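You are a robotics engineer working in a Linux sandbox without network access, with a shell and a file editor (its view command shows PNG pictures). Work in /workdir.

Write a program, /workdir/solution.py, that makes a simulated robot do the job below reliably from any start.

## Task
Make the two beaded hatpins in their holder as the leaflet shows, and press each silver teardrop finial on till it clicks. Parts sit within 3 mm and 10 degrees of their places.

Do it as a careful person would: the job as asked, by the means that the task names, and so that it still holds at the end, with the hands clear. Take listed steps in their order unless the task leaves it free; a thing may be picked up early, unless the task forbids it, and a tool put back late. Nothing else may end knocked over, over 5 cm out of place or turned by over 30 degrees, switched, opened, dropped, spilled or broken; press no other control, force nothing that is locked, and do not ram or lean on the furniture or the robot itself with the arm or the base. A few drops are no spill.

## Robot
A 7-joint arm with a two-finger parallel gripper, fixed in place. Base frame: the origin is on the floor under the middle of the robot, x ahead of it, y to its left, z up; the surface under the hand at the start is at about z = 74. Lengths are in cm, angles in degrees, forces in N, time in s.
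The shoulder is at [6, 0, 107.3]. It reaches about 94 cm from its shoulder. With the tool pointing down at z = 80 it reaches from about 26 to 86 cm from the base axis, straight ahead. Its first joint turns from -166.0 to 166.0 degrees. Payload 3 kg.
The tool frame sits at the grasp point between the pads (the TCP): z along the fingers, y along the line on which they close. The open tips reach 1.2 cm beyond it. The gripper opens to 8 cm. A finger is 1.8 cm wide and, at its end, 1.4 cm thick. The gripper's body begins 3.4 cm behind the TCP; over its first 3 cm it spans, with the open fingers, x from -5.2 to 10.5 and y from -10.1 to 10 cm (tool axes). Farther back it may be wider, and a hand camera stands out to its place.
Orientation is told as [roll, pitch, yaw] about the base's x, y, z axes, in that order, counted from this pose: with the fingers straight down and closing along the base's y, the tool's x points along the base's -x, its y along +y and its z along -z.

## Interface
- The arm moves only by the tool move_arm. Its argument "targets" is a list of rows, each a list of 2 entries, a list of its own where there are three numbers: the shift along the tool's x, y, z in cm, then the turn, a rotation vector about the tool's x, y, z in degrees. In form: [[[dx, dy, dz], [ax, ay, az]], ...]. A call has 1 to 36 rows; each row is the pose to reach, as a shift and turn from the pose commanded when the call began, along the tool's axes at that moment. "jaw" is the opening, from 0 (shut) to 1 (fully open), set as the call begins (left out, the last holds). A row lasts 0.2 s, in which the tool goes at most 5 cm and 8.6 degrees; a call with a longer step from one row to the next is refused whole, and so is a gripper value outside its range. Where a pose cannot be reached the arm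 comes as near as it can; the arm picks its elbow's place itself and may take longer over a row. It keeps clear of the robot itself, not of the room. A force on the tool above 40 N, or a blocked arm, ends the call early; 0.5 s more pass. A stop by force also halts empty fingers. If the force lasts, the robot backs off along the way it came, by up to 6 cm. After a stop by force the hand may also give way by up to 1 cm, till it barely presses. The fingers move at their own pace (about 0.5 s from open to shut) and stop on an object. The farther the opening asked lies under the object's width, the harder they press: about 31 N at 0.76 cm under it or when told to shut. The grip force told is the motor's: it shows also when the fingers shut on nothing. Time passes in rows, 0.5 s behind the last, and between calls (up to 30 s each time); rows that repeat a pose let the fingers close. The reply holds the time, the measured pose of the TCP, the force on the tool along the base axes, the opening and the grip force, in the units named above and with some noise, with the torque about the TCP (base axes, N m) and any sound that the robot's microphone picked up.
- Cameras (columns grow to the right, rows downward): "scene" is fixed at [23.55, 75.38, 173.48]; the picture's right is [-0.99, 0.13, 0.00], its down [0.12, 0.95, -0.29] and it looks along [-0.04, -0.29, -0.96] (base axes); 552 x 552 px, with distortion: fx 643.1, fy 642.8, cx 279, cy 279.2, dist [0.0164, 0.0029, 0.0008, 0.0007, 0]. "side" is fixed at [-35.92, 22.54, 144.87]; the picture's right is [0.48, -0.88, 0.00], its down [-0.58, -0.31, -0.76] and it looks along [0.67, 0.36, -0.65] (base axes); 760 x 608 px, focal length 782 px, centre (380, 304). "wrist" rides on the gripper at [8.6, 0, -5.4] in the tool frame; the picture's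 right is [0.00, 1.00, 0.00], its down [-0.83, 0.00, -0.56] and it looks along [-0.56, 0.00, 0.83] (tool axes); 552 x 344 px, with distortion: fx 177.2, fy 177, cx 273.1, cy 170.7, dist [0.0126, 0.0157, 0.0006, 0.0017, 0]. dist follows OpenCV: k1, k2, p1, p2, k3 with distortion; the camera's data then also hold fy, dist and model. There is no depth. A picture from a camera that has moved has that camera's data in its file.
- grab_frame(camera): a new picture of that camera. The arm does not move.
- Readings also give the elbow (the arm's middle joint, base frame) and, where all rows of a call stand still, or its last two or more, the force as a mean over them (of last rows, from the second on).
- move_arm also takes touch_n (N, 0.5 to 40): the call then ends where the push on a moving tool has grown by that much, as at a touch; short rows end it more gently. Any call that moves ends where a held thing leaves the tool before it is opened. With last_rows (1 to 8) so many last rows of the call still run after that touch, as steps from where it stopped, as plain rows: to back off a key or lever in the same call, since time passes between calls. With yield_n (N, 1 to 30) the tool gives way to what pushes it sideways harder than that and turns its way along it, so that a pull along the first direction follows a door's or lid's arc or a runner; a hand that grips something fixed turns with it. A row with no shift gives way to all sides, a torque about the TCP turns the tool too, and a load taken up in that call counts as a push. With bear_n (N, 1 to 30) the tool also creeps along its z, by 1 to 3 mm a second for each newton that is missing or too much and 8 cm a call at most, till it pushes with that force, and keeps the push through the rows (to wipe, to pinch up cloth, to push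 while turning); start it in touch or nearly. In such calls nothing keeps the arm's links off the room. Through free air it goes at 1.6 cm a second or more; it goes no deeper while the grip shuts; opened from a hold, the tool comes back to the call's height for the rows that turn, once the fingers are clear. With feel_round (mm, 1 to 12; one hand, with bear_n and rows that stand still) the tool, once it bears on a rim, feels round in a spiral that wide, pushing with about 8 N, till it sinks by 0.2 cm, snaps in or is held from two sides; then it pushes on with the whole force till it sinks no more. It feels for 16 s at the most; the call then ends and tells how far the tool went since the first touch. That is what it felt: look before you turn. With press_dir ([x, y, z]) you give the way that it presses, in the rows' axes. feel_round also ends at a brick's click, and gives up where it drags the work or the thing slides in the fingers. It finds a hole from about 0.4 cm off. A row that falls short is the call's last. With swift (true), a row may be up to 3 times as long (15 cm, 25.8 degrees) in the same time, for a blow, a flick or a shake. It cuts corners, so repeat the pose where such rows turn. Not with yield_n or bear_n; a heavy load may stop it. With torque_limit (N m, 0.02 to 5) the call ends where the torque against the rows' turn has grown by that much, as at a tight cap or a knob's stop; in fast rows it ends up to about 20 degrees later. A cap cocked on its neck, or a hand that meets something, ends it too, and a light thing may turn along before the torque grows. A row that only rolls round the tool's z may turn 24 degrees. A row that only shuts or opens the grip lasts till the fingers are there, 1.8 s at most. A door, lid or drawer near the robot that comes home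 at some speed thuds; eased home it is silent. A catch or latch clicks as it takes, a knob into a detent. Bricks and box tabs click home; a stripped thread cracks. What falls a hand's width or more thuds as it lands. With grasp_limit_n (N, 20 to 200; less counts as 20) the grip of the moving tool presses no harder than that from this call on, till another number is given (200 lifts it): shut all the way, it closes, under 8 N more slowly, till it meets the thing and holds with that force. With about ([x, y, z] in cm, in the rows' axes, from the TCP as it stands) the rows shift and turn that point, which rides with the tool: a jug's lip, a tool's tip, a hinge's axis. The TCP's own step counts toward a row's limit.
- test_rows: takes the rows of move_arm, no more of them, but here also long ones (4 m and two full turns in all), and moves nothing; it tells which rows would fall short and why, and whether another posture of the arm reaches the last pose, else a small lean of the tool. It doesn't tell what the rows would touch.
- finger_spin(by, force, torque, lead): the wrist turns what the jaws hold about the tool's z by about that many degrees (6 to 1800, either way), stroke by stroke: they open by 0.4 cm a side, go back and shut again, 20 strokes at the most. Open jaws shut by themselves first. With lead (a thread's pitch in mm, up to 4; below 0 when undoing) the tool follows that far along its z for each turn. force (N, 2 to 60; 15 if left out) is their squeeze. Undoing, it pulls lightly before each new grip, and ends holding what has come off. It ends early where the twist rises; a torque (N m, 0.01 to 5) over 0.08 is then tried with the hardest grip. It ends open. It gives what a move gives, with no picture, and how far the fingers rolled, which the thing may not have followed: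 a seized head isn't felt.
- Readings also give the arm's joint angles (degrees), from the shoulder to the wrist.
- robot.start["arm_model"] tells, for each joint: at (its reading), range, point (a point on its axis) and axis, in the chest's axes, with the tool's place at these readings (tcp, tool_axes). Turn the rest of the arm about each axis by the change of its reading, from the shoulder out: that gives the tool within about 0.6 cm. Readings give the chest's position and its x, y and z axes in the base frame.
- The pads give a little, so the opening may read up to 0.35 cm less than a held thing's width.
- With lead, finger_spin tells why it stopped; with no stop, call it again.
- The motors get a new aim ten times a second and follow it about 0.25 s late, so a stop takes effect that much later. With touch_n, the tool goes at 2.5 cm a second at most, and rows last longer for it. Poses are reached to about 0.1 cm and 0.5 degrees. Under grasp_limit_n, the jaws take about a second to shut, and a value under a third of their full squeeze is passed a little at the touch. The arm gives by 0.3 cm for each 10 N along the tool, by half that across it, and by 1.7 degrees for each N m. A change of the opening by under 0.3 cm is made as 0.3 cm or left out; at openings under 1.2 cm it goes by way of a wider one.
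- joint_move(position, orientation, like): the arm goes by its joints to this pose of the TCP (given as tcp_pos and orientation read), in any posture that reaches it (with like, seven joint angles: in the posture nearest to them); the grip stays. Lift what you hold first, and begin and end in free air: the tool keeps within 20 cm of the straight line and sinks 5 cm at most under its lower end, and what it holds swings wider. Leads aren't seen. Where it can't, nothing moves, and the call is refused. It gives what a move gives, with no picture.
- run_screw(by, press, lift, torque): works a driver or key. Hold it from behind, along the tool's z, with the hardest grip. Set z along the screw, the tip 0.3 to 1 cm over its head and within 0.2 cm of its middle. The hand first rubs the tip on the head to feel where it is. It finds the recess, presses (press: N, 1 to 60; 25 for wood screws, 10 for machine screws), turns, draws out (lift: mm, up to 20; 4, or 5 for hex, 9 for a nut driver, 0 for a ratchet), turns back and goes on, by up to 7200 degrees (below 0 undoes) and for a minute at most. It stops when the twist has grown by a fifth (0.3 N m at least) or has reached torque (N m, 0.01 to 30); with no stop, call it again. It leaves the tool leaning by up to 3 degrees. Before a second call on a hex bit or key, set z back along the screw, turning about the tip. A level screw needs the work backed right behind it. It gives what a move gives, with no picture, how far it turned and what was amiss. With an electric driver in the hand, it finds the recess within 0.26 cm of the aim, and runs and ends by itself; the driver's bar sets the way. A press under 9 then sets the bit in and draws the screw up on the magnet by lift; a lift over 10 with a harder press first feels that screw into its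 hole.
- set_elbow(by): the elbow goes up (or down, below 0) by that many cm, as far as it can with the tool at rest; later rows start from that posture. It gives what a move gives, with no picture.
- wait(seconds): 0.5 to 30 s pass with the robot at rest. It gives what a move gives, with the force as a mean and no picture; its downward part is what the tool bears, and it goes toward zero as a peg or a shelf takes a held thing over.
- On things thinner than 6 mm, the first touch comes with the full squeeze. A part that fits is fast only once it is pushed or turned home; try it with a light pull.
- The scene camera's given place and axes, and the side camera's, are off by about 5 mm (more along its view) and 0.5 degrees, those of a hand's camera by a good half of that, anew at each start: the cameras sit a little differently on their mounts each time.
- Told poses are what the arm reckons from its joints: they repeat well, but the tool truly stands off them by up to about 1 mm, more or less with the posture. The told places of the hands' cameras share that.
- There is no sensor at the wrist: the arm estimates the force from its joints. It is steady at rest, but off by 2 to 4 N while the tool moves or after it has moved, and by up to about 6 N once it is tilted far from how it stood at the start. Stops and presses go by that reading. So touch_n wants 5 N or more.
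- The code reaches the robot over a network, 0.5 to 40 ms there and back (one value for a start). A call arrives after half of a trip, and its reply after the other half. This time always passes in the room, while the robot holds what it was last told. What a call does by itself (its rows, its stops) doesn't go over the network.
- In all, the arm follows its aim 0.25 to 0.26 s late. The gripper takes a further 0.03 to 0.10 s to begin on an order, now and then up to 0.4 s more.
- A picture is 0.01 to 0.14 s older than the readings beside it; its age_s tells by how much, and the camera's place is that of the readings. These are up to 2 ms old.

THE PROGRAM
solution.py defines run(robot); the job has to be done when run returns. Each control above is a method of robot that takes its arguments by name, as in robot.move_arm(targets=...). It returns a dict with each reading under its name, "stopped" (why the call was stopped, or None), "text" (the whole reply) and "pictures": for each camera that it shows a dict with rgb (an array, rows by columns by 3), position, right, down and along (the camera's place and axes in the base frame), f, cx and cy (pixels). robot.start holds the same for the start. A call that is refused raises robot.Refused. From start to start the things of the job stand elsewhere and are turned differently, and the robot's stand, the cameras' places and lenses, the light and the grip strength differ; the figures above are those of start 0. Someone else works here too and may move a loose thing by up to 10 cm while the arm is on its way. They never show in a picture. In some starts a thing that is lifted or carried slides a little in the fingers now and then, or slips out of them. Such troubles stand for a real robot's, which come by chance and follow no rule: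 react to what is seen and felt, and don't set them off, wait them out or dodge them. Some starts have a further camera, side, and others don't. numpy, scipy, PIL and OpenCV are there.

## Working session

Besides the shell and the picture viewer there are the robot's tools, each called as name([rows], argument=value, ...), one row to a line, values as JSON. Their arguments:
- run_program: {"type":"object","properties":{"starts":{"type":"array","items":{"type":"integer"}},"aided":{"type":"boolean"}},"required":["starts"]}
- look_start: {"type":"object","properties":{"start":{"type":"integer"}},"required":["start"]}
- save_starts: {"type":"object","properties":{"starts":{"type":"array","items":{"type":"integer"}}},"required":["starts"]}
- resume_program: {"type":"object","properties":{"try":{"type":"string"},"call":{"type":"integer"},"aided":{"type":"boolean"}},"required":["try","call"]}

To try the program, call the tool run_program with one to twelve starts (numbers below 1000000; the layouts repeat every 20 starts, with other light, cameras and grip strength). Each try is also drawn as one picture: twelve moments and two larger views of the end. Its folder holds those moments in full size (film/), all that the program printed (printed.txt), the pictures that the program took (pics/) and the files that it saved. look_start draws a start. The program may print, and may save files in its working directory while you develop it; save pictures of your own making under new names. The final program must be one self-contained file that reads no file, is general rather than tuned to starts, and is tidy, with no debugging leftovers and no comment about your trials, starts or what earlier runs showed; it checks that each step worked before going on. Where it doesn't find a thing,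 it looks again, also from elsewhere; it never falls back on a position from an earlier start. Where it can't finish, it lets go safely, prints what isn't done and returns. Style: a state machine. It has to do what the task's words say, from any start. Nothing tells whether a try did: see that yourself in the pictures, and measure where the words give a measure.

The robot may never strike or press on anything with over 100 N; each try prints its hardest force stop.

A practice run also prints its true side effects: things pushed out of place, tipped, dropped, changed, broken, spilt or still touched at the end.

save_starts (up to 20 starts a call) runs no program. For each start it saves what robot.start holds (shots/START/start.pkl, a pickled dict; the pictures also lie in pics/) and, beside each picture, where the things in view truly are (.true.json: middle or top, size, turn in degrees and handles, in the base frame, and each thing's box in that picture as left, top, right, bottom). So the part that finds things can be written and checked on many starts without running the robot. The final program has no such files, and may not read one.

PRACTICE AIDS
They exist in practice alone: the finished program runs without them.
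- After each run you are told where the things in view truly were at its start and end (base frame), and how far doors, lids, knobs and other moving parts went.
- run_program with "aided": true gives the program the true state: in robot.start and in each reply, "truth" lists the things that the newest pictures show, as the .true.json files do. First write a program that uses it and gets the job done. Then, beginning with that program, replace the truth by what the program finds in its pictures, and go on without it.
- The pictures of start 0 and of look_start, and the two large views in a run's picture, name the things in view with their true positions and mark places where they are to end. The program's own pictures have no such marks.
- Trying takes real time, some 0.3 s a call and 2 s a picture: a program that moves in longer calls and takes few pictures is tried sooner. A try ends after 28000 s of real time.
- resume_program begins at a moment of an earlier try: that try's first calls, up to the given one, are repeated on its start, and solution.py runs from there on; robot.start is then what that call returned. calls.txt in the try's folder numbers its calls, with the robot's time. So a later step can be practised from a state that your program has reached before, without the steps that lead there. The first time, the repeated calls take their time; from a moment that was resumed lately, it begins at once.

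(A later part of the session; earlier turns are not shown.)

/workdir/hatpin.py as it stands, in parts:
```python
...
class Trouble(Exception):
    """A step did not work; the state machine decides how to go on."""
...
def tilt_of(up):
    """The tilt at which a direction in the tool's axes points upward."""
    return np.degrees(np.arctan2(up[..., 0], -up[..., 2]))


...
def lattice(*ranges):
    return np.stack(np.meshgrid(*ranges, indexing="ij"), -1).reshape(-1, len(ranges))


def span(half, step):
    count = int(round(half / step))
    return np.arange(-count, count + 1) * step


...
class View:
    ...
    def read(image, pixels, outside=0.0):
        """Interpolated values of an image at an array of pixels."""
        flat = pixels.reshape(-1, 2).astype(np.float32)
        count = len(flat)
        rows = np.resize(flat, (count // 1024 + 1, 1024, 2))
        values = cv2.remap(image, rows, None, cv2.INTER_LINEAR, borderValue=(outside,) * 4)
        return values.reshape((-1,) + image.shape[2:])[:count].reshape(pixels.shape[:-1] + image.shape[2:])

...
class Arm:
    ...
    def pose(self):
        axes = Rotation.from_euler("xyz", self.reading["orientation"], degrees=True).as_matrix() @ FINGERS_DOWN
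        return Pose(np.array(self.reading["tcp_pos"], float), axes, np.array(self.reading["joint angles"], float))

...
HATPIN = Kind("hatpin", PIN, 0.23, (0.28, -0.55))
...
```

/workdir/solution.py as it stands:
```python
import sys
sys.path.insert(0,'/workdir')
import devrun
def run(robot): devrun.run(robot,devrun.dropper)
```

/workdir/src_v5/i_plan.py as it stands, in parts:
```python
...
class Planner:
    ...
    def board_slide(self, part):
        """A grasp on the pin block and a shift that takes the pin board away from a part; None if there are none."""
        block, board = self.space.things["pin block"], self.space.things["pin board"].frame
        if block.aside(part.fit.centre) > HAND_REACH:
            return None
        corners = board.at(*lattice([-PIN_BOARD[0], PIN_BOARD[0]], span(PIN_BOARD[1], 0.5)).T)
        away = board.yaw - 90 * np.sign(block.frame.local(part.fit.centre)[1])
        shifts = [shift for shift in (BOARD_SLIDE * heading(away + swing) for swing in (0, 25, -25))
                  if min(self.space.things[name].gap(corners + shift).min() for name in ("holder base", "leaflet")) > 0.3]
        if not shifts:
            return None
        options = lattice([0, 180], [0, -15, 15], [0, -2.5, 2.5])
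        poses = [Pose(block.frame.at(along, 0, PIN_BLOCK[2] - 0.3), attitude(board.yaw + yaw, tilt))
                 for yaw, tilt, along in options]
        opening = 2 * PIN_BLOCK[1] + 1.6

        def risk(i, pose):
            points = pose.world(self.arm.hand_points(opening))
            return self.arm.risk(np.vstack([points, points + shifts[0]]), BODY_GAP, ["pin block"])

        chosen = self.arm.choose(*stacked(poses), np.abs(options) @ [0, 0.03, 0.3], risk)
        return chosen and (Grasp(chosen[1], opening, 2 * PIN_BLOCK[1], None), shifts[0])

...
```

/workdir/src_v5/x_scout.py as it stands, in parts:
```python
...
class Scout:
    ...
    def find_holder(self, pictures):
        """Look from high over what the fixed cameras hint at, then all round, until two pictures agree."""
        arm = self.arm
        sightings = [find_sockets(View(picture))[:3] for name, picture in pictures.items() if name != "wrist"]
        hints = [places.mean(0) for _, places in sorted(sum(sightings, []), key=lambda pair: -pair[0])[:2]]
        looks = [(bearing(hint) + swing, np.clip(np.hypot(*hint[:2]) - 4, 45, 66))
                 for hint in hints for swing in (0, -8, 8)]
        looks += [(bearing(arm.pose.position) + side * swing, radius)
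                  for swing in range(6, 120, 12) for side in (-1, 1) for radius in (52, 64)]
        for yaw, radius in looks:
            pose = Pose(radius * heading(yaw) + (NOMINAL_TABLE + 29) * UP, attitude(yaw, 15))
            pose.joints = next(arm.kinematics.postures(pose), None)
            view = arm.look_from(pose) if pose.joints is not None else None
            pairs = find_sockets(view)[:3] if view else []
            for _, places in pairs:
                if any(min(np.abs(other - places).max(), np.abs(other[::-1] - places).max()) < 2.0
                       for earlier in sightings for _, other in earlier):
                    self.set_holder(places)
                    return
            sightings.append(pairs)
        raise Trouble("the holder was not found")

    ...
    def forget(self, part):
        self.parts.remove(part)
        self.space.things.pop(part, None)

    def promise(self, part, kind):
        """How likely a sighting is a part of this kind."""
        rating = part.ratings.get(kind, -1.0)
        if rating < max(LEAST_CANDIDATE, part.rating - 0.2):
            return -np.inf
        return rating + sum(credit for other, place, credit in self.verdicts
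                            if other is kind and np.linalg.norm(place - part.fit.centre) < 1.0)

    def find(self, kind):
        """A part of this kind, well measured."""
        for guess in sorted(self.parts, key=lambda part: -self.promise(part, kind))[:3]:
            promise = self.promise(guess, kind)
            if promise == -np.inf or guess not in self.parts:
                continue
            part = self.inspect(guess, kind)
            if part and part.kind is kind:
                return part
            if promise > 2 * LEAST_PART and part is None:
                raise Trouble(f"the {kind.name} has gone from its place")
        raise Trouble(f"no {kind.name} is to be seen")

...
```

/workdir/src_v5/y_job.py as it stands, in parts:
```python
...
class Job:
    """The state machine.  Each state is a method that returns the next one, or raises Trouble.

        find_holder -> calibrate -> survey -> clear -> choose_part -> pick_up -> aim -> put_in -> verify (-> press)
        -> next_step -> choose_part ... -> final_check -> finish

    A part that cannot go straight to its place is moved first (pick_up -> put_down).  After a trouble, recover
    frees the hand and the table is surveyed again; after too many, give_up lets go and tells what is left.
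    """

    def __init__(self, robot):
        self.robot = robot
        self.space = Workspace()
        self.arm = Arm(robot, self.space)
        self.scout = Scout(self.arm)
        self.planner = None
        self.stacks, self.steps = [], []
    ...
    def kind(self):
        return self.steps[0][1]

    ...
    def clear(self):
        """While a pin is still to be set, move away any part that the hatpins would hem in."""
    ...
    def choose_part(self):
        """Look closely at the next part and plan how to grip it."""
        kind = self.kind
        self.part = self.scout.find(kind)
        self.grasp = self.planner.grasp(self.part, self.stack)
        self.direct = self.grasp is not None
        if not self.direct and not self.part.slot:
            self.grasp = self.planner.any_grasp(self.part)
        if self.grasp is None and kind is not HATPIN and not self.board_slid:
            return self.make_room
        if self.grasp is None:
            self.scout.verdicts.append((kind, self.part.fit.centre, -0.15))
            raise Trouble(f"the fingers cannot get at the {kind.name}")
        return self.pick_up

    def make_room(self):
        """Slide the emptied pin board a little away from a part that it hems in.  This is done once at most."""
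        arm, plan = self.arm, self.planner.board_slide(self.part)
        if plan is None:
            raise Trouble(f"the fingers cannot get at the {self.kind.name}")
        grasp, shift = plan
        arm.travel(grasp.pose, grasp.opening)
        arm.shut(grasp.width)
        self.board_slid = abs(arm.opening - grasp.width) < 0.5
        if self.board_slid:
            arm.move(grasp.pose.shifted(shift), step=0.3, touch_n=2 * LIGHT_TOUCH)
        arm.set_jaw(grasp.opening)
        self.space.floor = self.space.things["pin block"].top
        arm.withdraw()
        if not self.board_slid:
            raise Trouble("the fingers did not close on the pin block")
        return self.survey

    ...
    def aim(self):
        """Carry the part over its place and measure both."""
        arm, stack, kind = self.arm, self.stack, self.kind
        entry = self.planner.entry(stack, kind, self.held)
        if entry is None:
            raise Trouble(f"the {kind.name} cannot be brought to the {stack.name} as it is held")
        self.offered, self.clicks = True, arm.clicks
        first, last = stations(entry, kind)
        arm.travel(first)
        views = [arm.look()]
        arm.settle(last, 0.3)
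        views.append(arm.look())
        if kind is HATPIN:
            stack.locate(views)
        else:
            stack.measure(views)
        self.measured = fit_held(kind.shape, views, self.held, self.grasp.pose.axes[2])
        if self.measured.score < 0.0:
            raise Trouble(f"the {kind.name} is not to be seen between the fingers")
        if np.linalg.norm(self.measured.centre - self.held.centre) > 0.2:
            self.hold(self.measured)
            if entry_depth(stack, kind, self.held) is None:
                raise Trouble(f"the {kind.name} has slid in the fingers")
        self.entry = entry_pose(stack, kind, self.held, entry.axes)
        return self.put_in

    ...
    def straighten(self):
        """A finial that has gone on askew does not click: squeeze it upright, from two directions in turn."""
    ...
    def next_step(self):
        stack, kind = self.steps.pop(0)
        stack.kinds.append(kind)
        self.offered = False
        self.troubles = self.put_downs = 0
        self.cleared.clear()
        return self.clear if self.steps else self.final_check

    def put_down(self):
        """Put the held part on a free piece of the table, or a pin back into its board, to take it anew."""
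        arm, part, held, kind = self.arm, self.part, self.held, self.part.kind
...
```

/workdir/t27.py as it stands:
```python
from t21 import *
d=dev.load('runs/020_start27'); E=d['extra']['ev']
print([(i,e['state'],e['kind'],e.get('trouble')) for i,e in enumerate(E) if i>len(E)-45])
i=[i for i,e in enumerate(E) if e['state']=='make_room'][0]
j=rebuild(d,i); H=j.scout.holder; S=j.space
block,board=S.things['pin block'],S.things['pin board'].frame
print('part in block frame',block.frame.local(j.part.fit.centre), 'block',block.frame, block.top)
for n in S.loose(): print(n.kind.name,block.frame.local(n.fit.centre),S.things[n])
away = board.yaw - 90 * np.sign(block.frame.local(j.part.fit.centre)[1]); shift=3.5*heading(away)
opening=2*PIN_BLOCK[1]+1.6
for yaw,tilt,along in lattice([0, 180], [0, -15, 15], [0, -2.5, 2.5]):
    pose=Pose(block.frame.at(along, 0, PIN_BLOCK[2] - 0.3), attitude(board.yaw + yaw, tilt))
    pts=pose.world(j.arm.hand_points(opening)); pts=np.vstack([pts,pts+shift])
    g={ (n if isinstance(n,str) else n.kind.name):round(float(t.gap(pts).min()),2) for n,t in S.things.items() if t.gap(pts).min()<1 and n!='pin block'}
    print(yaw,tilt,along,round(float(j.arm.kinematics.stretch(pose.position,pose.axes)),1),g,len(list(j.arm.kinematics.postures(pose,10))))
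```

```bash
cd /workdir; cat src/f_fit.py
```

```text
# ---------------------------------------------------------------------------------------------- outlines

COARSE, FINE = 1.2, 0.5                 # blur in pixels
CHANCE_EDGE = 0.15                      # what an outline scores where nothing is


def circles(axes, count):
    """Points of a unit circle round each axis, and its tangents there."""
    first, second = (side[:, None] for side in cross_axes(axes))
    angles = np.linspace(0, 2 * np.pi, count, endpoint=False)[:, None]
    return np.cos(angles) * first + np.sin(angles) * second, np.cos(angles) * second - np.sin(angles) * first


class Socket:
    """The brass ring of a socket."""
    swing = 0.0

    @staticmethod
    def outline(axes, sight):
        ring, tangents = circles(axes, 32)
        return ring * SOCKET_RADIUS, tangents, np.full(ring.shape[:2], 1 / 32)


class Turned:
    """A convex part that is round about its axis.

    `profile` holds pairs of a height over its middle and a radius, `rests` the angles from upright at which it
    usually lies.
    """
    swing = 130.0                       # degrees of turn that move its outline about as much as a cm of shift
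    handles = makeshifts = (0.0,)       # heights at which it is gripped to be put in, and to be moved only
    normals, spokes = (circles(UP[None], count)[0][0, :, :2] for count in (72, 32))

    def __init__(self, profile, mouth=0.0, two_sided=True, rests=(0, 90, 180)):
        profile = np.array(profile, float)
        self.heights, self.radii = (np.vstack([profile * [-1, 1], profile]) if two_sided else profile).T
        self.bottom, self.top, self.radius = self.heights.min(), self.heights.max(), self.radii.max()
        self.mouth, self.two_sided, self.rests = mouth, two_sided, rests

    def trial_axes(self, thorough):
        """The axes with which a search for a resting part begins."""
        if self.two_sided:
            return directions((0, 25, 48, 70, 90), 22) if thorough else directions((0, 90), 45)
        return directions((0, 70, 90, 110), 15) if thorough else directions((90,), 22.5)

    def surface(self, axes, count=24):
        rings = self.radii[:, None, None] * circles(axes, count)[0][:, None]
        return (rings + self.heights[:, None, None] * axes[:, None, None]).reshape(len(axes), -1, 3)

    def lift(self, axes):
        """How high its middle lies over the surface that it rests on."""
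        rise = np.clip(axes[..., 2:], -1, 1)
        return (self.radii * np.sqrt(1 - rise ** 2) - self.heights * rise).max(-1)

    def silhouette(self, axes, sight):
        depth, ray = np.linalg.norm(sight), unit(sight)
        plane = np.array(cross_axes(ray))
        surface = self.surface(axes)
        flat = surface @ plane.T * (depth / (depth + surface @ ray))[..., None]
        cosines = np.maximum(self.spokes @ self.normals.T, 1e-3)
        reach = (flat @ self.normals.T).max(1)[:, None] / cosines
        tangents = np.cross(ray, self.normals[reach.argmin(-1)] @ plane)
        return reach.min(-1)[..., None] * (self.spokes @ plane), tangents, np.full(reach.shape[:2], 1 / 32)

    def outline(self, axes, sight):
        """Points of the outline and of the bore's mouth as seen along `sight`, with tangents and weights."""
        facing = -axes @ unit(sight)
        end = np.where((facing > 0) & self.two_sided, self.top, self.bottom)
        shown = np.clip((facing * np.sign(end) - 0.3) / 0.35, 0, 1)
        ring, tangents = circles(axes, 16)
        weights = np.outer(shown, np.full(16, (0.5 if self.two_sided else 0.15) / 16))
        mouth = (self.mouth * ring + (end[:, None] * axes)[:, None], tangents, weights)
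        return tuple(np.concatenate(pair, 1) for pair in zip(self.silhouette(axes, sight), mouth))


class Pin(Turned):
    """A thin shaft with a collar at its middle.

    Its outline is that of the shaft from `bare` upward and of one `rider` at a `height`: the collar or a part.
    """
    swing = 12.0
    handles, makeshifts = (4.5, 3.0), (4.5, 3.0, 1.6, -1.6, -3.4, 5.4)

    def __init__(self, rider, height=0.0, bare=PIN_FOOT):
        shaft = np.arange(PIN_FOOT, PIN_TIP + 0.01, (PIN_TIP - PIN_FOOT) / 12)
        super().__init__([(-COLLAR_TOP, 0.5), (COLLAR_TOP, 0.5)] + [(along, PIN_RADIUS) for along in shaft],
                         two_sided=False, rests=(84, 93))
        self.rider, self.height = rider, height
        shaft = np.arange(bare + 0.3, PIN_TIP - 0.3, 0.2)
        self.shaft = shaft[(shaft < height + rider.bottom - 0.4) | (shaft > height + rider.top + 0.4)]

    def trial_axes(self, thorough):
        return directions((78, 84, 89, 93, 99) if thorough else self.rests, 3)

    def silhouette(self, axes, sight):
        points, tangents, weights = self.rider.silhouette(axes, sight + self.height * axes.mean(0))
        return points + self.height * axes[:, None], tangents, weights

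    def outline(self, axes, sight):
        middle = self.shaft[:, None] * axes[:, None]
        aside = PIN_RADIUS * unit(np.cross(axes, sight))[:, None]
        count = 2 * len(self.shaft)
        points, tangents, weights = self.silhouette(axes, sight)
        return (np.concatenate([middle + aside, middle - aside, points], 1),
                np.concatenate([np.repeat(axes[:, None], count, 1), tangents], 1),
                np.concatenate([np.full((len(axes), count), 1 / 64), weights / 2], 1))


COLLAR = Turned([(COLLAR_TOP, 0.5)])
FLUTED = Turned([(0.1, 0.7), (0.3, 0.68), (0.45, 0.62)], mouth=0.28)
FACETED = Turned([(0.3, 1.07), (0.7, 0.9), (1.0, 0.54)], mouth=0.27)
PEARL = Turned([(0.12, 0.8), (0.35, 0.76), (0.55, 0.63), (0.7, 0.38)], mouth=0.27)
BARREL = Turned([(0.15, 0.69), (0.5, 0.64), (0.8, 0.54)], mouth=0.27)
TEARDROP = Turned([(-0.59, 0.48), (-0.3, 0.58), (0.3, 0.58), (0.7, 0.45), (1.22, 0.15), (1.3, 0.05)],
                  mouth=0.3, two_sided=False, rests=(90, 111))
PIN = Pin(COLLAR)


@dataclass
class Fit:
    centre: np.ndarray
    axis: np.ndarray
    score: float = 0.0
    lead: float = np.inf                # over the best fit with quite another axis


def match(shape, view, centres, axes, shifts, blur):
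    """How well the outline of a shape agrees with the edges in a view, for each axis and each shift."""
    centre = centres.mean(0)
    points, tangents, weights = shape.outline(axes, centre - view.eye)
    points = points + centres[:, None]
    pixels = view.project(points)
    courses = unit(view.project(points + 0.02 * tangents) - pixels)
    weights = weights * view.sees(points)
    slopes = np.array([view.project(points + 0.1 * way) - pixels for way in np.eye(3)], np.float32) / 0.1
    edges = view.edges(pixels.astype(np.float32) + np.tensordot(shifts.astype(np.float32), slopes, 1), courses, blur)
    return np.einsum("sak,ak->as", edges - CHANCE_EDGE, weights.astype(np.float32))


def matches(shape, views, centres, axes, shifts, blur, penalty=None):
    """The best fit for each of the axes, best first.  `penalty` rates how unlikely centres and axes are."""
    centres = np.broadcast_to(centres, axes.shape)
    scores = np.mean([match(shape, view, centres, axes, shifts, blur) for view in views], 0)
    if penalty:
        scores -= penalty(centres[:, None] + shifts, axes[:, None])
    fits = [Fit(centre + shifts[row.argmax()], axis, float(row.max())) for centre, axis, row in zip(centres, axes, scores)]
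    return sorted(fits, key=lambda fit: -fit.score)


def refine(shape, views, fit, penalty=None, steps=(0.08, 0.06, 0.04, 0.02), ways=np.eye(3)):
    """Improve a fit in ever smaller steps along `ways`, turning its axis as well."""
    for step in steps:
        leans = np.vstack([np.zeros(3), circles(fit.axis[None], 8)[0][0]])
        axes = unit(fit.axis + np.radians(shape.swing * step) * leans)
        shifts = lattice(*[span(2 * step, step)] * len(ways)) @ ways
        fit = matches(shape, views, fit.centre, axes, shifts, FINE, penalty)[0]
    return fit


def directions(inclinations, step):
    """Axes at the given angles from upright, about `step` degrees apart."""
    return np.array([turn(2, yaw) @ turn(1, lean)[:, 2] for lean in inclinations for yaw in
                     np.linspace(0, 360, max(1, round(360 * np.sin(np.radians(lean)) / step)), endpoint=False)])


def fit_standing_pin(shape, views, place, leeway):
    def penalty(centres, axes):
        return np.maximum(np.linalg.norm(centres - place, axis=-1) - leeway, 0) \
            + 0.05 * np.maximum(angle_between(axes, UP) - 2.5, 0)

    fit = matches(shape, views, place, directions((0, 0.8, 1.6, 2.4), 0.8), level_shifts(leeway, 0.07), FINE)[0]
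    return refine(shape, views, fit, penalty, (0.04, 0.03, 0.02), ways=np.eye(3)[:2])


def tint(shape, views, fit, cloth):
    """A part's colour counted from the cloth's, and how much brighter it is than its surroundings."""
    inner, rises = [], []
    for view in views:
        points = shape.silhouette(fit.axis[None], fit.centre - view.eye)[0][0]
        seen = view.sees(fit.centre + 0.65 * points)
        if seen.sum() > 10:
            inner.append(np.median(view.colour(fit.centre + 0.65 * points[seen]), 0))
            rises.append(inner[-1][1] - np.median(view.colour(fit.centre + points + 0.5 * unit(points))[:, 1]))
    return (np.mean(inner, 0) - cloth, np.mean(rises)) if inner else (np.zeros(3), 0.0)


def fit_resting(shape, views, place, space, leeway=0.8, thorough=True):
    """The pose of a part that lies near a place on the table or on a board."""
    levels = np.unique(space.support(place + level_shifts(leeway + 0.4, 0.4)))

    def penalty(centres, axes):
        over = centres[..., 2] - shape.lift(axes)
        off = np.abs(over[..., None] - levels).min(-1)
        lean = angle_between(axes, UP)
        odd = np.abs(lean[..., None] - shape.rests).min(-1)
        propped = (over > levels.min()) & (over < levels.max())
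        rare = 0.02 * (np.abs(lean - shape.rests[0]) > 12)
        buried = 0.2 * (space.support(centres) > centres[..., 2]) if len(levels) > 1 else 0.0
        return 0.25 * np.where(propped, np.minimum(off, 0.12), off) + 0.004 * np.minimum(odd, 10) + rare + buried

    def apart(first, second):
        angle = angle_between(first.axis, second.axis)
        return min(angle, 180 - angle) if shape.two_sided else angle

    axes, fits = shape.trial_axes(thorough), []
    for level in levels:
        centres = np.append(place[:2], level) + np.outer(shape.lift(axes), UP)
        fits += matches(shape, views, centres, axes, level_shifts(leeway, 0.1 if thorough else 0.15), COARSE, penalty)
    starts = []
    for fit in sorted(fits, key=lambda fit: -fit.score):
        if len(starts) < (5 if thorough else 2) and all(apart(fit, start) > 30 for start in starts):
            starts.append(fit)
    steps = (0.08, 0.06, 0.04, 0.02) if thorough else (0.06,)
    fit, *rivals = sorted((refine(shape, views, start, penalty, steps) for start in starts), key=lambda fit: -fit.score)
    fit.lead = min((fit.score - rival.score for rival in rivals if apart(fit, rival) > 35), default=np.inf)
    sunk = levels - (fit.centre[2] - shape.lift(fit.axis))
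    if np.abs(sunk).min() < 0.12:
        fit.centre = fit.centre + sunk[np.abs(sunk).argmin()] * UP
    if shape.two_sided and fit.axis[2] < 0:
        fit.axis = -fit.axis
    return fit


def fit_held(shape, views, held, up):
    """The pose in the tool's axes of a part that was gripped at `held` and may have slid along `up` since."""
    def penalty(centres, axes):
        return 0.04 * np.linalg.norm(centres - held.centre, axis=-1) + 0.25 / shape.swing * angle_between(axes, held.axis)

    views = [view.from_tool() for view in views]
    axes = np.array([turn(1, shape.swing * lean) @ held.axis for lean in span(0.2, 0.05)])
    fit = matches(shape, views, held.centre, axes, np.outer(span(1.05, 0.07), up), FINE, penalty)[0]
    return refine(shape, views, fit, penalty, (0.04, 0.02), ways=np.array([up, [0, 1, 0]]))


def level_shifts(half, step):
    return lattice(span(half, step), span(half, step), [0.0])


def fit_socket(views, place, leeway):
    fit = matches(Socket, views, place, UP[None], level_shifts(leeway, 0.08), COARSE)[0]
    return refine(Socket, views, fit, steps=(0.05, 0.02, 0.008), ways=np.eye(3)[:2])


def calibrate(views, sockets):
    """The camera's mount and the places of the sockets that agree best with the views; and the misfit in cm.

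    The height of the sockets is known.
    """
    mount, heights = np.zeros(6), sockets[:, 2]
    for leeway in (1.0, 0.3):
        seen = [(view, k, fit_socket([view], sockets[k], leeway)) for view in views for k in (0, 1)]
        least = 0.6 * np.median([fit.score for _, _, fit in seen])
        seen = [(view, k, view.project(fit.centre)) for view, k, fit in seen if fit.score > least]

        def misfits(values):
            places = np.column_stack([values[6:].reshape(2, 2), heights])
            for view in views:
                view.correct(values[:6])
            rows = [(view.project(places[k]) - pixel) / view.focal * np.linalg.norm(places[k] - view.eye)
                    for view, k, pixel in seen]
            return np.concatenate(rows + [0.06 * values[:3], 3 * values[3:6]])

        result = least_squares(misfits, np.append(mount, sockets[:, :2]), loss="soft_l1", f_scale=0.04)
        mount, sockets = result.x[:6], np.column_stack([result.x[6:].reshape(2, 2), heights])
        misfit = np.sqrt(np.mean(misfits(result.x)[:2 * len(seen)] ** 2))
    return mount, sockets, misfit
```

```bash
cd /workdir; python3 - <<'E'
import re
def sub(f,a,b,n=1):
    s=open(f).read(); assert s.count(a)>=1,(f,a); s=s.replace(a,b) if n==0 else s.replace(a,b,n); open(f,'w').write(s)
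sub('src/i_plan.py',"options = lattice([0, 180], [0, -15, 15], [0, -2.5, 2.5])","options = lattice([0, 180], span(30, 10), span(3, 1))")
sub('src/y_job.py','''        if self.grasp is None and kind is not HATPIN and not self.board_slid:
            return self.make_room
        if self.grasp is None:
            self.scout.verdicts.append((kind, self.part.fit.centre, -0.15))
            raise Trouble(f"the fingers cannot get at the {kind.name}")
        return self.pick_up
''','''        return self.pick_up if self.grasp else self.make_room
''')
sub('src/y_job.py','''        arm, plan = self.arm, self.planner.board_slide(self.part)
        if plan is None:
            raise Trouble''','''        arm = self.arm
        plan = None if self.kind is HATPIN or self.board_slid else self.planner.board_slide(self.part)
        if plan is None:
            self.scout.verdicts.append((self.kind, self.part.fit.centre, -0.15))
            raise Trouble''')
sub('src/y_job.py','self.measured','measured',0)
sub('src/y_job.py','''        self.cleared.clear()
        return self.clear if self.steps else self.final_check
''','''        self.cleared.clear()
        if kind is HATPIN and self.kind is not HATPIN:
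            self.scout.forget_pins()
        return self.clear if self.steps else self.final_check
''')
sub('src/x_scout.py','''    def promise(self, part, kind):''','''    def forget_pins(self):
        """Once both pins stand in the holder, none is left in the pin board or on the table."""
        self.slots = []
        for part in [part for part in self.parts if part.kind is HATPIN]:
            self.forget(part)

    def promise(self, part, kind):''')
sub('src/y_job.py','''    A part that cannot go straight to its place is moved first (pick_up -> put_down).  After a trouble, recover
    frees the hand and the table is surveyed again; after too many, give_up lets go and tells what is left.
''','''    A part that cannot go straight to its place is moved first (pick_up -> put_down), one that cannot be gripped
    at all leads to make_room, and a finial that does not click to straighten.  After a trouble, recover frees the
    hand and the table is surveyed again; after too many, give_up lets go and tells what is left.
''')
E
./build.sh; sed -i 's/^j=rebuild(d,i);/j=rebuild(d,i); j.scout.forget_pins();/' t27.py; cat >> t27.py <<'E'
r=j.planner.board_slide(j.part); print(r and (r[0].pose.position,tilt_of(r[0].pose.axes[2]),r[1]))
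E
python3 t27.py | tail -3; python3 -m pyflakes hatpin.py 2>&1 | head; awk 'length>125' hatpin.py | wc -l
```

```text
180.0 15.0 -2.5 68.9 {} 3
180.0 15.0 2.5 70.6 {} 3
(array([47.51, 67.97, 77.26]), np.float64(10.0), array([-0.5 , -3.46,  0.  ]))
python3.13: No module named pyflakes
1
```

```bash
cd /workdir; cp hatpin.py solution.py; cp hatpin.py hatpin_v5.py; python3 -c "import solution; print('ok')"
```

```text
ok
```

run_program(starts=[100,101,102,103,104,105,106,107,108,109])

```text
start 100: the program ran to its end; ended at 900 s after 569 calls; force stops 0; side effects: none; picture: runs/021_start100/film.png
truly, at the start (base frame, cm): hatpin middle [41.5, 53.3, 80.8], turned 119.0 degrees; fluted bead middle [24.4, 49.8, 74.4], turned 83.0 degrees; faceted bead middle [29.2, 45.9, 75.0], turned -8.0 degrees; glass pearl middle [14.8, 66.1, 74.7], turned -19.0 degrees; barrel bead middle [25.8, 39.8, 74.8], turned 153.0 degrees; hatpin middle [46.4, 56.0, 80.8], turned 119.0 degrees; barrel bead middle [0.0, 72.2, 74.8], turned -6.0 degrees; fluted bead middle [8.1, 42.0, 74.4], turned 149.0 degrees; faceted bead middle [1.9, 60.4, 75.8], turned -19.0 degrees; glass pearl middle [19.1, 48.7, 74.7], turned -90.0 degrees; teardrop finial middle [52.4, 47.3, 75.4], turned 9.0 degrees; teardrop finial middle [24.9, 66.1, 74.6], turned -176.0 degrees; acorn nut middle [-12.3, 47.1, 75.7], turned 90.0 degrees; acorn nut middle [-8.7, 44.0, 75.7], turned 90.0 degrees; acorn nut middle [-8.7, 50.2, 75.7], turned 90.0 degrees; acorn nut middle [-12.3, 53.3, 75.7], turned 90.0 degrees
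truly, at the end (base frame, cm): hatpin middle [20.9, 58.5, 81.4], turned 159.0 degrees; fluted bead middle [28.1, 58.5, 82.5], turned 83.0 degrees; faceted bead middle [20.8, 58.4, 82.4], turned 25.0 degrees; glass pearl middle [20.9, 58.5, 84.1], turned -8.0 degrees; barrel bead middle [20.9, 58.4, 85.6], turned -178.0 degrees; hatpin middle [28.1, 58.5, 81.4], turned 132.0 degrees; barrel bead middle [28.1, 58.5, 81.3], turned -108.0 degrees; fluted bead middle [20.9, 58.5, 80.9], turned 139.0 degrees; faceted bead middle [28.1, 58.5, 84.0], turned -22.0 degrees; glass pearl middle [28.1, 58.5, 85.7], turned -80.0 degrees; teardrop finial middle [20.9, 58.5, 87.4], turned -81.0 degrees; teardrop finial middle [28.1, 58.5, 87.4], turned -21.0 degrees; hatpin holder middle [24.5, 58.5, 76.8], turned 0.0 degrees; pin board middle [45.7, 51.7, 75.8], turned 29.0 degrees; hatpin leaflet middle [23.9, 81.1, 87.3], turned -2.0 degrees; bead board middle [4.5, 57.0, 74.6], turned 0.0 degrees
Trouble: no silver finial is to be seen.
Both hatpins are made, and both finials have clicked.

start 101: the program ran to its end; ended at 1019 s after 628 calls; force stops 0; side effects: none; picture: runs/021_start101/film.png
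truly, at the start (base frame, cm): hatpin middle [47.3, 57.5, 80.8], turned 99.0 degrees; fluted bead middle [28.6, 41.5, 74.4], turned -2.0 degrees; faceted bead middle [3.2, 70.8, 75.0], turned 65.0 degrees; glass pearl middle [23.8, 37.0, 74.7], turned -114.0 degrees; barrel bead middle [24.8, 62.1, 74.8], turned -67.0 degrees; hatpin middle [52.9, 58.5, 80.8], turned 99.0 degrees; barrel bead middle [36.0, 35.8, 74.8], turned 141.0 degrees; fluted bead middle [15.8, 37.3, 74.4], turned -177.0 degrees; faceted bead middle [41.7, 41.0, 75.0], turned -37.0 degrees; glass pearl middle [30.7, 61.8, 74.7], turned -136.0 degrees; teardrop finial middle [52.6, 48.0, 75.4], turned -173.0 degrees; teardrop finial middle [41.0, 59.5, 74.6], turned 14.0 degrees
truly, at the end (base frame, cm): hatpin middle [25.9, 53.5, 81.4], turned 129.0 degrees; fluted bead middle [25.9, 53.5, 80.9], turned 17.0 degrees; faceted bead middle [25.9, 53.5, 82.4], turned 142.0 degrees; glass pearl middle [33.0, 53.4, 85.7], turned -87.0 degrees; barrel bead middle [25.9, 53.5, 85.6], turned -47.0 degrees; hatpin middle [33.1, 53.5, 81.4], turned 94.0 degrees; barrel bead middle [33.0, 53.5, 81.3], turned 178.0 degrees; fluted bead middle [33.1, 53.5, 82.5], turned -159.0 degrees; faceted bead middle [33.0, 53.5, 84.0], turned 2.0 degrees; glass pearl middle [25.9, 53.5, 84.1], turned -111.0 degrees; teardrop finial middle [33.1, 53.5, 87.4], turned -100.0 degrees; teardrop finial middle [25.9, 53.5, 87.4], turned 146.0 degrees; hatpin holder middle [29.5, 53.5, 76.8], turned 0.0 degrees; pin board middle [50.7, 54.6, 75.8], turned 9.0 degrees; hatpin leaflet middle [29.6, 75.9, 87.3], turned 0.0 degrees; bead board middle [9.5, 52.0, 74.6], turned 0.0 degrees
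Trouble: the fingers met something beside the silver finial.
Both hatpins are made, and both finials have clicked.

start 102: the program ran to its end; ended at 71 s after 1513 calls; force stops 0; side effects: none; picture: runs/021_start102/film.png
truly, at the start (base frame, cm): hatpin middle [38.9, 69.7, 80.8], turned 90.0 degrees; fluted bead middle [-8.5, 46.3, 74.4], turned 8.0 degrees; faceted bead middle [19.7, 48.5, 75.0], turned -118.0 degrees; glass pearl middle [-1.3, 66.9, 75.5], turned -6.0 degrees; barrel bead middle [6.9, 74.3, 74.8], turned -56.0 degrees; hatpin middle [44.5, 69.7, 80.8], turned 90.0 degrees; barrel bead middle [10.8, 57.0, 74.8], turned -90.0 degrees; fluted bead middle [15.8, 72.2, 74.4], turned -14.0 degrees; faceted bead middle [18.2, 54.5, 75.0], turned 29.0 degrees; glass pearl middle [5.0, 68.3, 75.5], turned -86.0 degrees; teardrop finial middle [27.9, 43.6, 74.6], turned -6.0 degrees; teardrop finial middle [37.8, 53.0, 74.6], turned 31.0 degrees; acorn nut middle [-13.7, 49.0, 75.7], turned 90.0 degrees; acorn nut middle [-17.3, 52.1, 75.7], turned 90.0 degrees; casket lid middle [-29.5, 54.0, 75.3], turned 0.0 degrees; acorn nut middle [-13.7, 55.2, 75.7], turned 90.0 degrees
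truly, at the end (base frame, cm): hatpin middle [38.9, 69.7, 80.8], turned 90.0 degrees; fluted bead middle [-8.5, 46.3, 74.4], turned 8.0 degrees; faceted bead middle [19.7, 48.5, 75.0], turned -118.0 degrees; glass pearl middle [-1.3, 66.9, 75.5], turned -6.0 degrees; barrel bead middle [6.9, 74.3, 74.8], turned -56.0 degrees; hatpin middle [44.5, 69.7, 80.8], turned 90.0 degrees; barrel bead middle [10.8, 57.0, 74.8], turned -90.0 degrees; fluted bead middle [15.8, 72.2, 74.4], turned -14.0 degrees; faceted bead middle [18.2, 54.5, 75.0], turned 29.0 degrees; glass pearl middle [5.0, 68.3, 75.5], turned -86.0 degrees; teardrop finial middle [27.9, 43.6, 74.6], turned -6.0 degrees; teardrop finial middle [37.8, 53.0, 74.6], turned 31.0 degrees; velvet cushion middle [-48.0, 52.0, 74.6], turned 0.0 degrees
Trouble: the holder was not found.
Trouble: the holder was not found.
Trouble: the holder was not found.
Trouble: the holder was not found.
Trouble: the holder was not found.
Trouble: the holder was not found.
Trouble: the holder was not found.
Trouble: the holder was not found.
Trouble: the holder was not found.
Trouble: the holder was not found.
Trouble: the holder was not found.
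Trouble: the holder was not found.
Not done: all of the job

start 103: the program ran to its end; ended at 854 s after 544 calls; force stops 0; side effects: none; picture: runs/021_start103/film.png
truly, at the start (base frame, cm): hatpin middle [37.7, 64.2, 80.8], turned 86.0 degrees; fluted bead middle [13.4, 59.2, 74.4], turned 151.0 degrees; faceted bead middle [17.9, 59.9, 75.0], turned 25.0 degrees; glass pearl middle [27.8, 76.4, 74.7], turned 76.0 degrees; barrel bead middle [-8.2, 71.6, 74.8], turned 92.0 degrees; hatpin middle [43.3, 63.8, 80.8], turned 86.0 degrees; barrel bead middle [18.6, 55.2, 74.8], turned -22.0 degrees; fluted bead middle [-1.6, 61.7, 75.2], turned -51.0 degrees; faceted bead middle [4.9, 71.2, 75.0], turned -47.0 degrees; glass pearl middle [20.5, 51.6, 74.7], turned -157.0 degrees; teardrop finial middle [40.1, 72.0, 74.6], turned 5.0 degrees; teardrop finial middle [33.8, 72.0, 74.6], turned 74.0 degrees; pin board middle [40.4, 60.6, 75.8], turned -4.0 degrees
truly, at the end (base frame, cm): hatpin middle [15.8, 68.5, 81.4], turned 128.0 degrees; fluted bead middle [15.9, 68.5, 80.9], turned 159.0 degrees; faceted bead middle [15.9, 68.4, 82.4], turned 37.0 degrees; glass pearl middle [15.9, 68.5, 84.1], turned 73.0 degrees; barrel bead middle [15.8, 68.5, 85.6], turned 14.0 degrees; hatpin middle [23.0, 68.5, 81.4], turned 96.0 degrees; barrel bead middle [23.0, 68.6, 81.3], turned -8.0 degrees; fluted bead middle [23.0, 68.5, 82.5], turned -119.0 degrees; faceted bead middle [23.0, 68.5, 84.0], turned -66.0 degrees; glass pearl middle [23.1, 68.6, 85.7], turned -174.0 degrees; teardrop finial middle [23.0, 68.5, 87.4], turned -38.0 degrees; teardrop finial middle [15.8, 68.5, 87.4], turned -129.0 degrees; hatpin holder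 middle [19.5, 68.5, 76.8], turned 0.0 degrees; pin board middle [40.3, 60.6, 75.8], turned -4.0 degrees; hatpin leaflet middle [25.3, 91.8, 87.3], turned 0.0 degrees; bead board middle [0.0, 56.6, 74.6], turned -2.0 degrees
Both hatpins are made, and both finials have clicked.

start 104: the program ran to its end; ended at 935 s after 579 calls; force stops 1, the hardest at 50 N; side effects: none; picture: runs/021_start104/film.png
truly, at the start (base frame, cm): hatpin middle [73.8, 23.8, 80.8], turned 47.0 degrees; fluted bead middle [53.2, 40.6, 74.4], turned 87.0 degrees; faceted bead middle [59.6, 40.1, 75.0], turned 40.0 degrees; glass pearl middle [48.4, 30.0, 74.7], turned 7.0 degrees; barrel bead middle [48.9, 21.4, 74.8], turned 42.0 degrees; hatpin middle [77.9, 19.9, 80.8], turned 47.0 degrees; barrel bead middle [36.4, 41.8, 75.6], turned -107.0 degrees; fluted bead middle [41.2, 41.9, 75.2], turned 25.0 degrees; faceted bead middle [50.4, 53.1, 75.0], turned -23.0 degrees; glass pearl middle [57.7, 43.7, 74.7], turned 62.0 degrees; teardrop finial middle [49.7, 44.7, 75.4], turned -143.0 degrees; teardrop finial middle [58.5, 17.8, 74.6], turned -166.0 degrees; hatpin holder middle [58.7, 31.1, 76.8], turned -45.0 degrees; bead board middle [41.7, 44.6, 74.6], turned -50.0 degrees; pin board middle [73.6, 19.3, 75.8], turned -43.0 degrees; spare green bead middle [38.1, 48.1, 75.8], turned 40.0 degrees
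truly, at the end (base frame, cm): hatpin middle [56.1, 33.7, 81.4], turned 83.0 degrees; fluted bead middle [56.1, 33.6, 80.9], turned -20.0 degrees; faceted bead middle [56.1, 33.7, 82.4], turned 60.0 degrees; glass pearl middle [56.1, 33.7, 84.1], turned 63.0 degrees; barrel bead middle [56.0, 33.7, 85.6], turned 58.0 degrees; hatpin middle [61.2, 28.6, 81.4], turned 52.0 degrees; barrel bead middle [61.3, 28.6, 81.3], turned -177.0 degrees; fluted bead middle [61.2, 28.6, 82.5], turned 16.0 degrees; faceted bead middle [61.2, 28.5, 84.0], turned -29.0 degrees; glass pearl middle [61.2, 28.6, 85.7], turned 68.0 degrees; teardrop finial middle [61.2, 28.6, 87.4], turned -111.0 degrees; teardrop finial middle [56.1, 33.7, 87.4], turned 175.0 degrees; hatpin holder middle [58.7, 31.1, 76.8], turned -45.0 degrees; pin board middle [73.5, 19.4, 75.8], turned -43.0 degrees; hatpin leaflet middle [74.7, 46.8, 87.3], turned -45.0 degrees; bead board middle [41.6, 44.5, 74.6], turned -50.0 degrees
Trouble: the arm was stopped on its way.
Both hatpins are made, and both finials have clicked.

start 105: the program ran to its end; ended at 882 s after 549 calls; force stops 0; side effects: none; picture: runs/021_start105/film.png
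truly, at the start (base frame, cm): hatpin middle [52.0, 18.7, 80.8], turned 58.0 degrees; fluted bead middle [21.7, 50.4, 74.4], turned 104.0 degrees; faceted bead middle [49.7, 44.5, 75.0], turned -134.0 degrees; glass pearl middle [36.1, 48.0, 75.5], turned 112.0 degrees; barrel bead middle [36.3, 35.6, 74.8], turned 70.0 degrees; hatpin middle [56.8, 15.8, 80.8], turned 58.0 degrees; barrel bead middle [30.0, 34.2, 74.8], turned 95.0 degrees; fluted bead middle [38.3, 19.0, 74.4], turned 0.0 degrees; faceted bead middle [41.6, 55.9, 75.0], turned 144.0 degrees; glass pearl middle [18.0, 35.7, 74.7], turned 21.0 degrees; teardrop finial middle [61.5, 10.3, 74.6], turned 157.0 degrees; teardrop finial middle [54.5, 20.1, 75.4], turned 168.0 degrees; pin board middle [52.7, 14.3, 75.8], turned -32.0 degrees; hatpin holder middle [48.1, 34.6, 76.8], turned -45.0 degrees
truly, at the end (base frame, cm): hatpin middle [45.5, 37.2, 81.4], turned 83.0 degrees; fluted bead middle [45.5, 37.1, 80.9], turned 17.0 degrees; faceted bead middle [45.5, 37.1, 82.4], turned -120.0 degrees; glass pearl middle [50.6, 32.1, 85.7], turned 97.0 degrees; barrel bead middle [45.5, 37.2, 85.6], turned 66.0 degrees; hatpin middle [50.6, 32.1, 81.4], turned 52.0 degrees; barrel bead middle [50.7, 32.1, 81.3], turned 90.0 degrees; fluted bead middle [50.7, 32.1, 82.5], turned 17.0 degrees; faceted bead middle [50.7, 32.1, 84.0], turned 158.0 degrees; glass pearl middle [45.5, 37.2, 84.1], turned 6.0 degrees; teardrop finial middle [45.5, 37.2, 87.4], turned -157.0 degrees; teardrop finial middle [50.6, 32.1, 87.4], turned -121.0 degrees; hatpin holder middle [48.1, 34.6, 76.8], turned -45.0 degrees; pin board middle [52.6, 14.3, 75.8], turned -32.0 degrees; hatpin leaflet middle [69.6, 43.4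, 87.3], turned -44.0 degrees; bead board middle [32.9, 47.7, 74.6], turned -45.0 degrees
Both hatpins are made, and both finials have clicked.

start 106: the program ran to its end; ended at 864 s after 543 calls; force stops 0; side effects: none; picture: runs/021_start106/film.png
truly, at the start (base frame, cm): hatpin middle [42.9, 63.5, 80.8], turned 89.0 degrees; fluted bead middle [19.9, 67.3, 74.4], turned -14.0 degrees; faceted bead middle [12.7, 42.6, 75.0], turned -160.0 degrees; glass pearl middle [46.4, 41.9, 74.7], turned -124.0 degrees; barrel bead middle [-0.5, 53.4, 74.8], turned 64.0 degrees; hatpin middle [48.5, 63.4, 80.8], turned 89.0 degrees; barrel bead middle [28.2, 48.9, 74.8], turned 67.0 degrees; fluted bead middle [35.3, 66.7, 74.4], turned -168.0 degrees; faceted bead middle [6.2, 45.3, 75.0], turned 74.0 degrees; glass pearl middle [29.8, 42.2, 74.7], turned 143.0 degrees; teardrop finial middle [33.8, 44.3, 74.6], turned 35.0 degrees; teardrop finial middle [61.1, 48.4, 74.6], turned -52.0 degrees
truly, at the end (base frame, cm): hatpin middle [25.9, 58.5, 81.4], turned 130.0 degrees; fluted bead middle [33.1, 58.5, 82.5], turned 73.0 degrees; faceted bead middle [26.0, 58.5, 82.4], turned -151.0 degrees; glass pearl middle [25.9, 58.5, 84.1], turned -65.0 degrees; barrel bead middle [25.9, 58.6, 85.6], turned 157.0 degrees; hatpin middle [33.1, 58.5, 81.4], turned 156.0 degrees; barrel bead middle [33.1, 58.5, 81.3], turned 73.0 degrees; fluted bead middle [25.8, 58.5, 80.9], turned 179.0 degrees; faceted bead middle [33.1, 58.5, 84.0], turned 74.0 degrees; glass pearl middle [33.1, 58.5, 85.7], turned 173.0 degrees; teardrop finial middle [25.9, 58.5, 87.4], turned -82.0 degrees; teardrop finial middle [33.1, 58.5, 87.4], turned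 -80.0 degrees; hatpin holder middle [29.5, 58.5, 76.8], turned 0.0 degrees; pin board middle [45.7, 60.0, 75.8], turned -1.0 degrees; hatpin leaflet middle [32.2, 80.5, 87.3], turned 0.0 degrees; bead board middle [9.5, 57.0, 74.6], turned 0.0 degrees
Trouble: the gold fluted bead has gone from its place.
Both hatpins are made, and both finials have clicked.

start 107: the program ran to its end; ended at 993 s after 625 calls; force stops 0; side effects: none; picture: runs/021_start107/film.png
truly, at the start (base frame, cm): hatpin middle [44.7, 68.5, 80.8], turned 82.0 degrees; fluted bead middle [12.3, 78.1, 74.4], turned 28.0 degrees; faceted bead middle [26.0, 76.8, 75.0], turned -11.0 degrees; glass pearl middle [30.5, 57.3, 74.7], turned 54.0 degrees; barrel bead middle [22.0, 78.1, 74.8], turned 32.0 degrees; hatpin middle [50.2, 67.7, 80.8], turned 82.0 degrees; barrel bead middle [17.2, 78.6, 74.8], turned -160.0 degrees; fluted bead middle [-0.8, 72.3, 74.4], turned -32.0 degrees; faceted bead middle [1.9, 78.7, 75.0], turned 146.0 degrees; glass pearl middle [34.1, 51.6, 74.7], turned -156.0 degrees; teardrop finial middle [49.4, 76.9, 74.6], turned -6.0 degrees; teardrop finial middle [48.1, 73.3, 74.6], turned 101.0 degrees; hatpin holder middle [29.5, 68.5, 76.8], turned 0.0 degrees; bead board middle [9.5, 67.0, 74.6], turned 0.0 degrees; spare green bead middle [4.5, 66.5, 75.8], turned 90.0 degrees; acorn nut middle [-3.7, 54.0, 75.7], turned 90.0 degrees
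truly, at the end (base frame, cm): hatpin middle [25.9, 68.5, 81.4], turned 119.0 degrees; fluted bead middle [25.9, 68.5, 80.9], turned 27.0 degrees; faceted bead middle [25.9, 68.5, 82.4], turned -16.0 degrees; glass pearl middle [25.9, 68.5, 84.1], turned 71.0 degrees; barrel bead middle [25.8, 68.5, 85.6], turned 43.0 degrees; hatpin middle [33.1, 68.5, 81.4], turned 139.0 degrees; barrel bead middle [33.0, 68.4, 81.3], turned -153.0 degrees; fluted bead middle [33.0, 68.5, 82.5], turned 92.0 degrees; faceted bead middle [33.0, 68.5, 84.0], turned -174.0 degrees; glass pearl middle [33.0, 68.5, 85.7], turned -124.0 degrees; teardrop finial middle [33.1, 68.5, 87.4], turned -98.0 degrees; teardrop finial middle [25.9, 68.5, 87.4], turned 117.0 degrees; hatpin holder middle [29.5, 68.5, 76.8], turned 0.0 degrees; pin board middle [46.5, 61.2, 75.8], turned -9.0 degrees; hatpin leaflet middle [30.8, 91.4, 87.3], turned -1.0 degrees; bead board middle [9.5, 67.0, 74.6], turned 0.0 degrees
Both hatpins are made, and both finials have clicked.

start 108: the program ran to its end; ended at 903 s after 573 calls; force stops 1, the hardest at 40 N; side effects: none; picture: runs/021_start108/film.png
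truly, at the start (base frame, cm): hatpin middle [44.8, 69.1, 80.8], turned 72.0 degrees; fluted bead middle [0.5, 56.3, 75.2], turned -74.0 degrees; faceted bead middle [-2.7, 80.1, 75.0], turned -66.0 degrees; glass pearl middle [16.0, 44.4, 74.7], turned 154.0 degrees; barrel bead middle [10.4, 73.1, 74.8], turned 73.0 degrees; hatpin middle [50.2, 67.4, 80.8], turned 72.0 degrees; barrel bead middle [21.8, 70.3, 74.8], turned 124.0 degrees; fluted bead middle [-5.1, 66.0, 74.4], turned 117.0 degrees; faceted bead middle [2.5, 50.5, 75.0], turned 65.0 degrees; glass pearl middle [17.2, 49.8, 74.7], turned 167.0 degrees; teardrop finial middle [16.0, 74.0, 74.6], turned 82.0 degrees; teardrop finial middle [22.6, 44.4, 74.6], turned 49.0 degrees
truly, at the end (base frame, cm): hatpin middle [20.9, 63.5, 81.4], turned 91.0 degrees; fluted bead middle [20.9, 63.6, 80.9], turned -15.0 degrees; faceted bead middle [20.8, 63.4, 82.4], turned 134.0 degrees; glass pearl middle [20.8, 63.5, 84.1], turned 164.0 degrees; barrel bead middle [20.9, 63.4, 85.6], turned 72.0 degrees; hatpin middle [28.1, 63.5, 81.4], turned 125.0 degrees; barrel bead middle [28.0, 63.5, 81.3], turned 120.0 degrees; fluted bead middle [28.1, 63.4, 82.5], turned 25.0 degrees; faceted bead middle [28.0, 63.4, 84.0], turned 65.0 degrees; glass pearl middle [28.0, 63.4, 85.7], turned 176.0 degrees; teardrop finial middle [20.9, 63.5, 87.4], turned -55.0 degrees; teardrop finial middle [28.1, 63.5, 87.4], turned -70.0 degrees; hatpin holder middle [24.5, 63.5, 76.8], turned 0.0 degrees; pin board middle [46.4, 65.1, 75.8], turned -17.0 degrees; hatpin leaflet middle [24.8, 86.7, 87.3], turned 1.0 degrees; bead board middle [4.5, 62.0, 74.6], turned 0.0 degrees
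Both hatpins are made, and both finials have clicked.

start 109: the program ran to its end; ended at 857 s after 544 calls; force stops 0; side effects: none; picture: runs/021_start109/film.png
truly, at the start (base frame, cm): hatpin middle [68.5, 27.1, 80.8], turned 56.0 degrees; fluted bead middle [53.6, 20.2, 74.4], turned -6.0 degrees; faceted bead middle [47.7, 49.1, 75.0], turned -53.0 degrees; glass pearl middle [33.4, 40.0, 75.5], turned -81.0 degrees; barrel bead middle [48.3, 68.5, 74.8], turned 14.0 degrees; hatpin middle [73.1, 24.0, 80.8], turned 56.0 degrees; barrel bead middle [59.8, 14.5, 74.8], turned -32.0 degrees; fluted bead middle [38.1, 45.7, 75.2], turned 179.0 degrees; faceted bead middle [45.7, 20.6, 75.0], turned 174.0 degrees; glass pearl middle [54.1, 46.2, 74.7], turned -127.0 degrees; teardrop finial middle [59.6, 44.2, 74.6], turned 29.0 degrees; teardrop finial middle [63.4, 8.1, 74.6], turned 135.0 degrees; bead board middle [35.1, 41.3, 74.6], turned -47.0 degrees; spare green bead middle [31.3, 44.6, 75.8], turned 43.0 degrees; hatpin holder middle [55.2, 34.6, 76.8], turned -45.0 degrees; acorn nut middle [25.8, 52.3, 75.7], turned 45.0 degrees
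truly, at the end (base frame, cm): hatpin middle [52.6, 37.2, 81.4], turned 82.0 degrees; fluted bead middle [52.6, 37.2, 80.9], turned 20.0 degrees; faceted bead middle [52.6, 37.2, 82.4], turned -57.0 degrees; glass pearl middle [52.6, 37.2, 84.1], turned -88.0 degrees; barrel bead middle [52.6, 37.2, 85.6], turned -130.0 degrees; hatpin middle [57.7, 32.1, 81.4], turned 50.0 degrees; barrel bead middle [57.7, 32.1, 81.3], turned 2.0 degrees; fluted bead middle [57.7, 32.1, 82.5], turned 118.0 degrees; faceted bead middle [57.7, 32.1, 84.0], turned -171.0 degrees; glass pearl middle [57.7, 32.1, 85.7], turned -121.0 degrees; teardrop finial middle [52.6, 37.2, 87.4], turned -128.0 degrees; teardrop finial middle [57.7, 32.1, 87.4], turned -105.0 degrees; hatpin holder middle [55.2, 34.6, 76.8], turned -45.0 degrees; pin board middle [68.9, 22.6, 75.8], turned -34.0 degrees; hatpin leaflet middle [71.1, 50.6, 87.3], turned -45.0 degrees; bead board middle [35.1, 41.3, 74.6], turned -47.0 degrees
Both hatpins are made, and both finials have clicked.
```

```bash
cd /workdir; ls runs/021_start102 runs/021_start102/pics | head -30; head -c 3500 runs/021_start102/calls.txt
```

```text
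runs/021_start102:
calls.txt
film
film.png
pics
printed.txt
solution.py

runs/021_start102/pics:
000_scene.json
000_scene.png
000_side.json
000_side.png
000_wrist.json
000_wrist.png
1 2.1 s joint_move
2 5.3 s joint_move
3 6.5 s joint_move
4 10.2 s move_arm
```

```bash
cd /workdir; for r in 104 108; do echo == $r; grep -n -i "stop\|force" runs/021_start$r/calls.txt | cut -c1-260 | head -20; done; sed -n 1,12p runs/021_start104/calls.txt | cut -c1-250
```

```text
== 104
== 108
1 2.2 s joint_move
2 2.2 s grab_frame
3 3.9 s move_arm
4 5.2 s joint_move
5 9.1 s move_arm
6 13.9 s move_arm
7 15.2 s move_arm
8 16.9 s move_arm
9 18.4 s move_arm
10 19.5 s joint_move
11 19.5 s grab_frame
12 20.7 s joint_move
```

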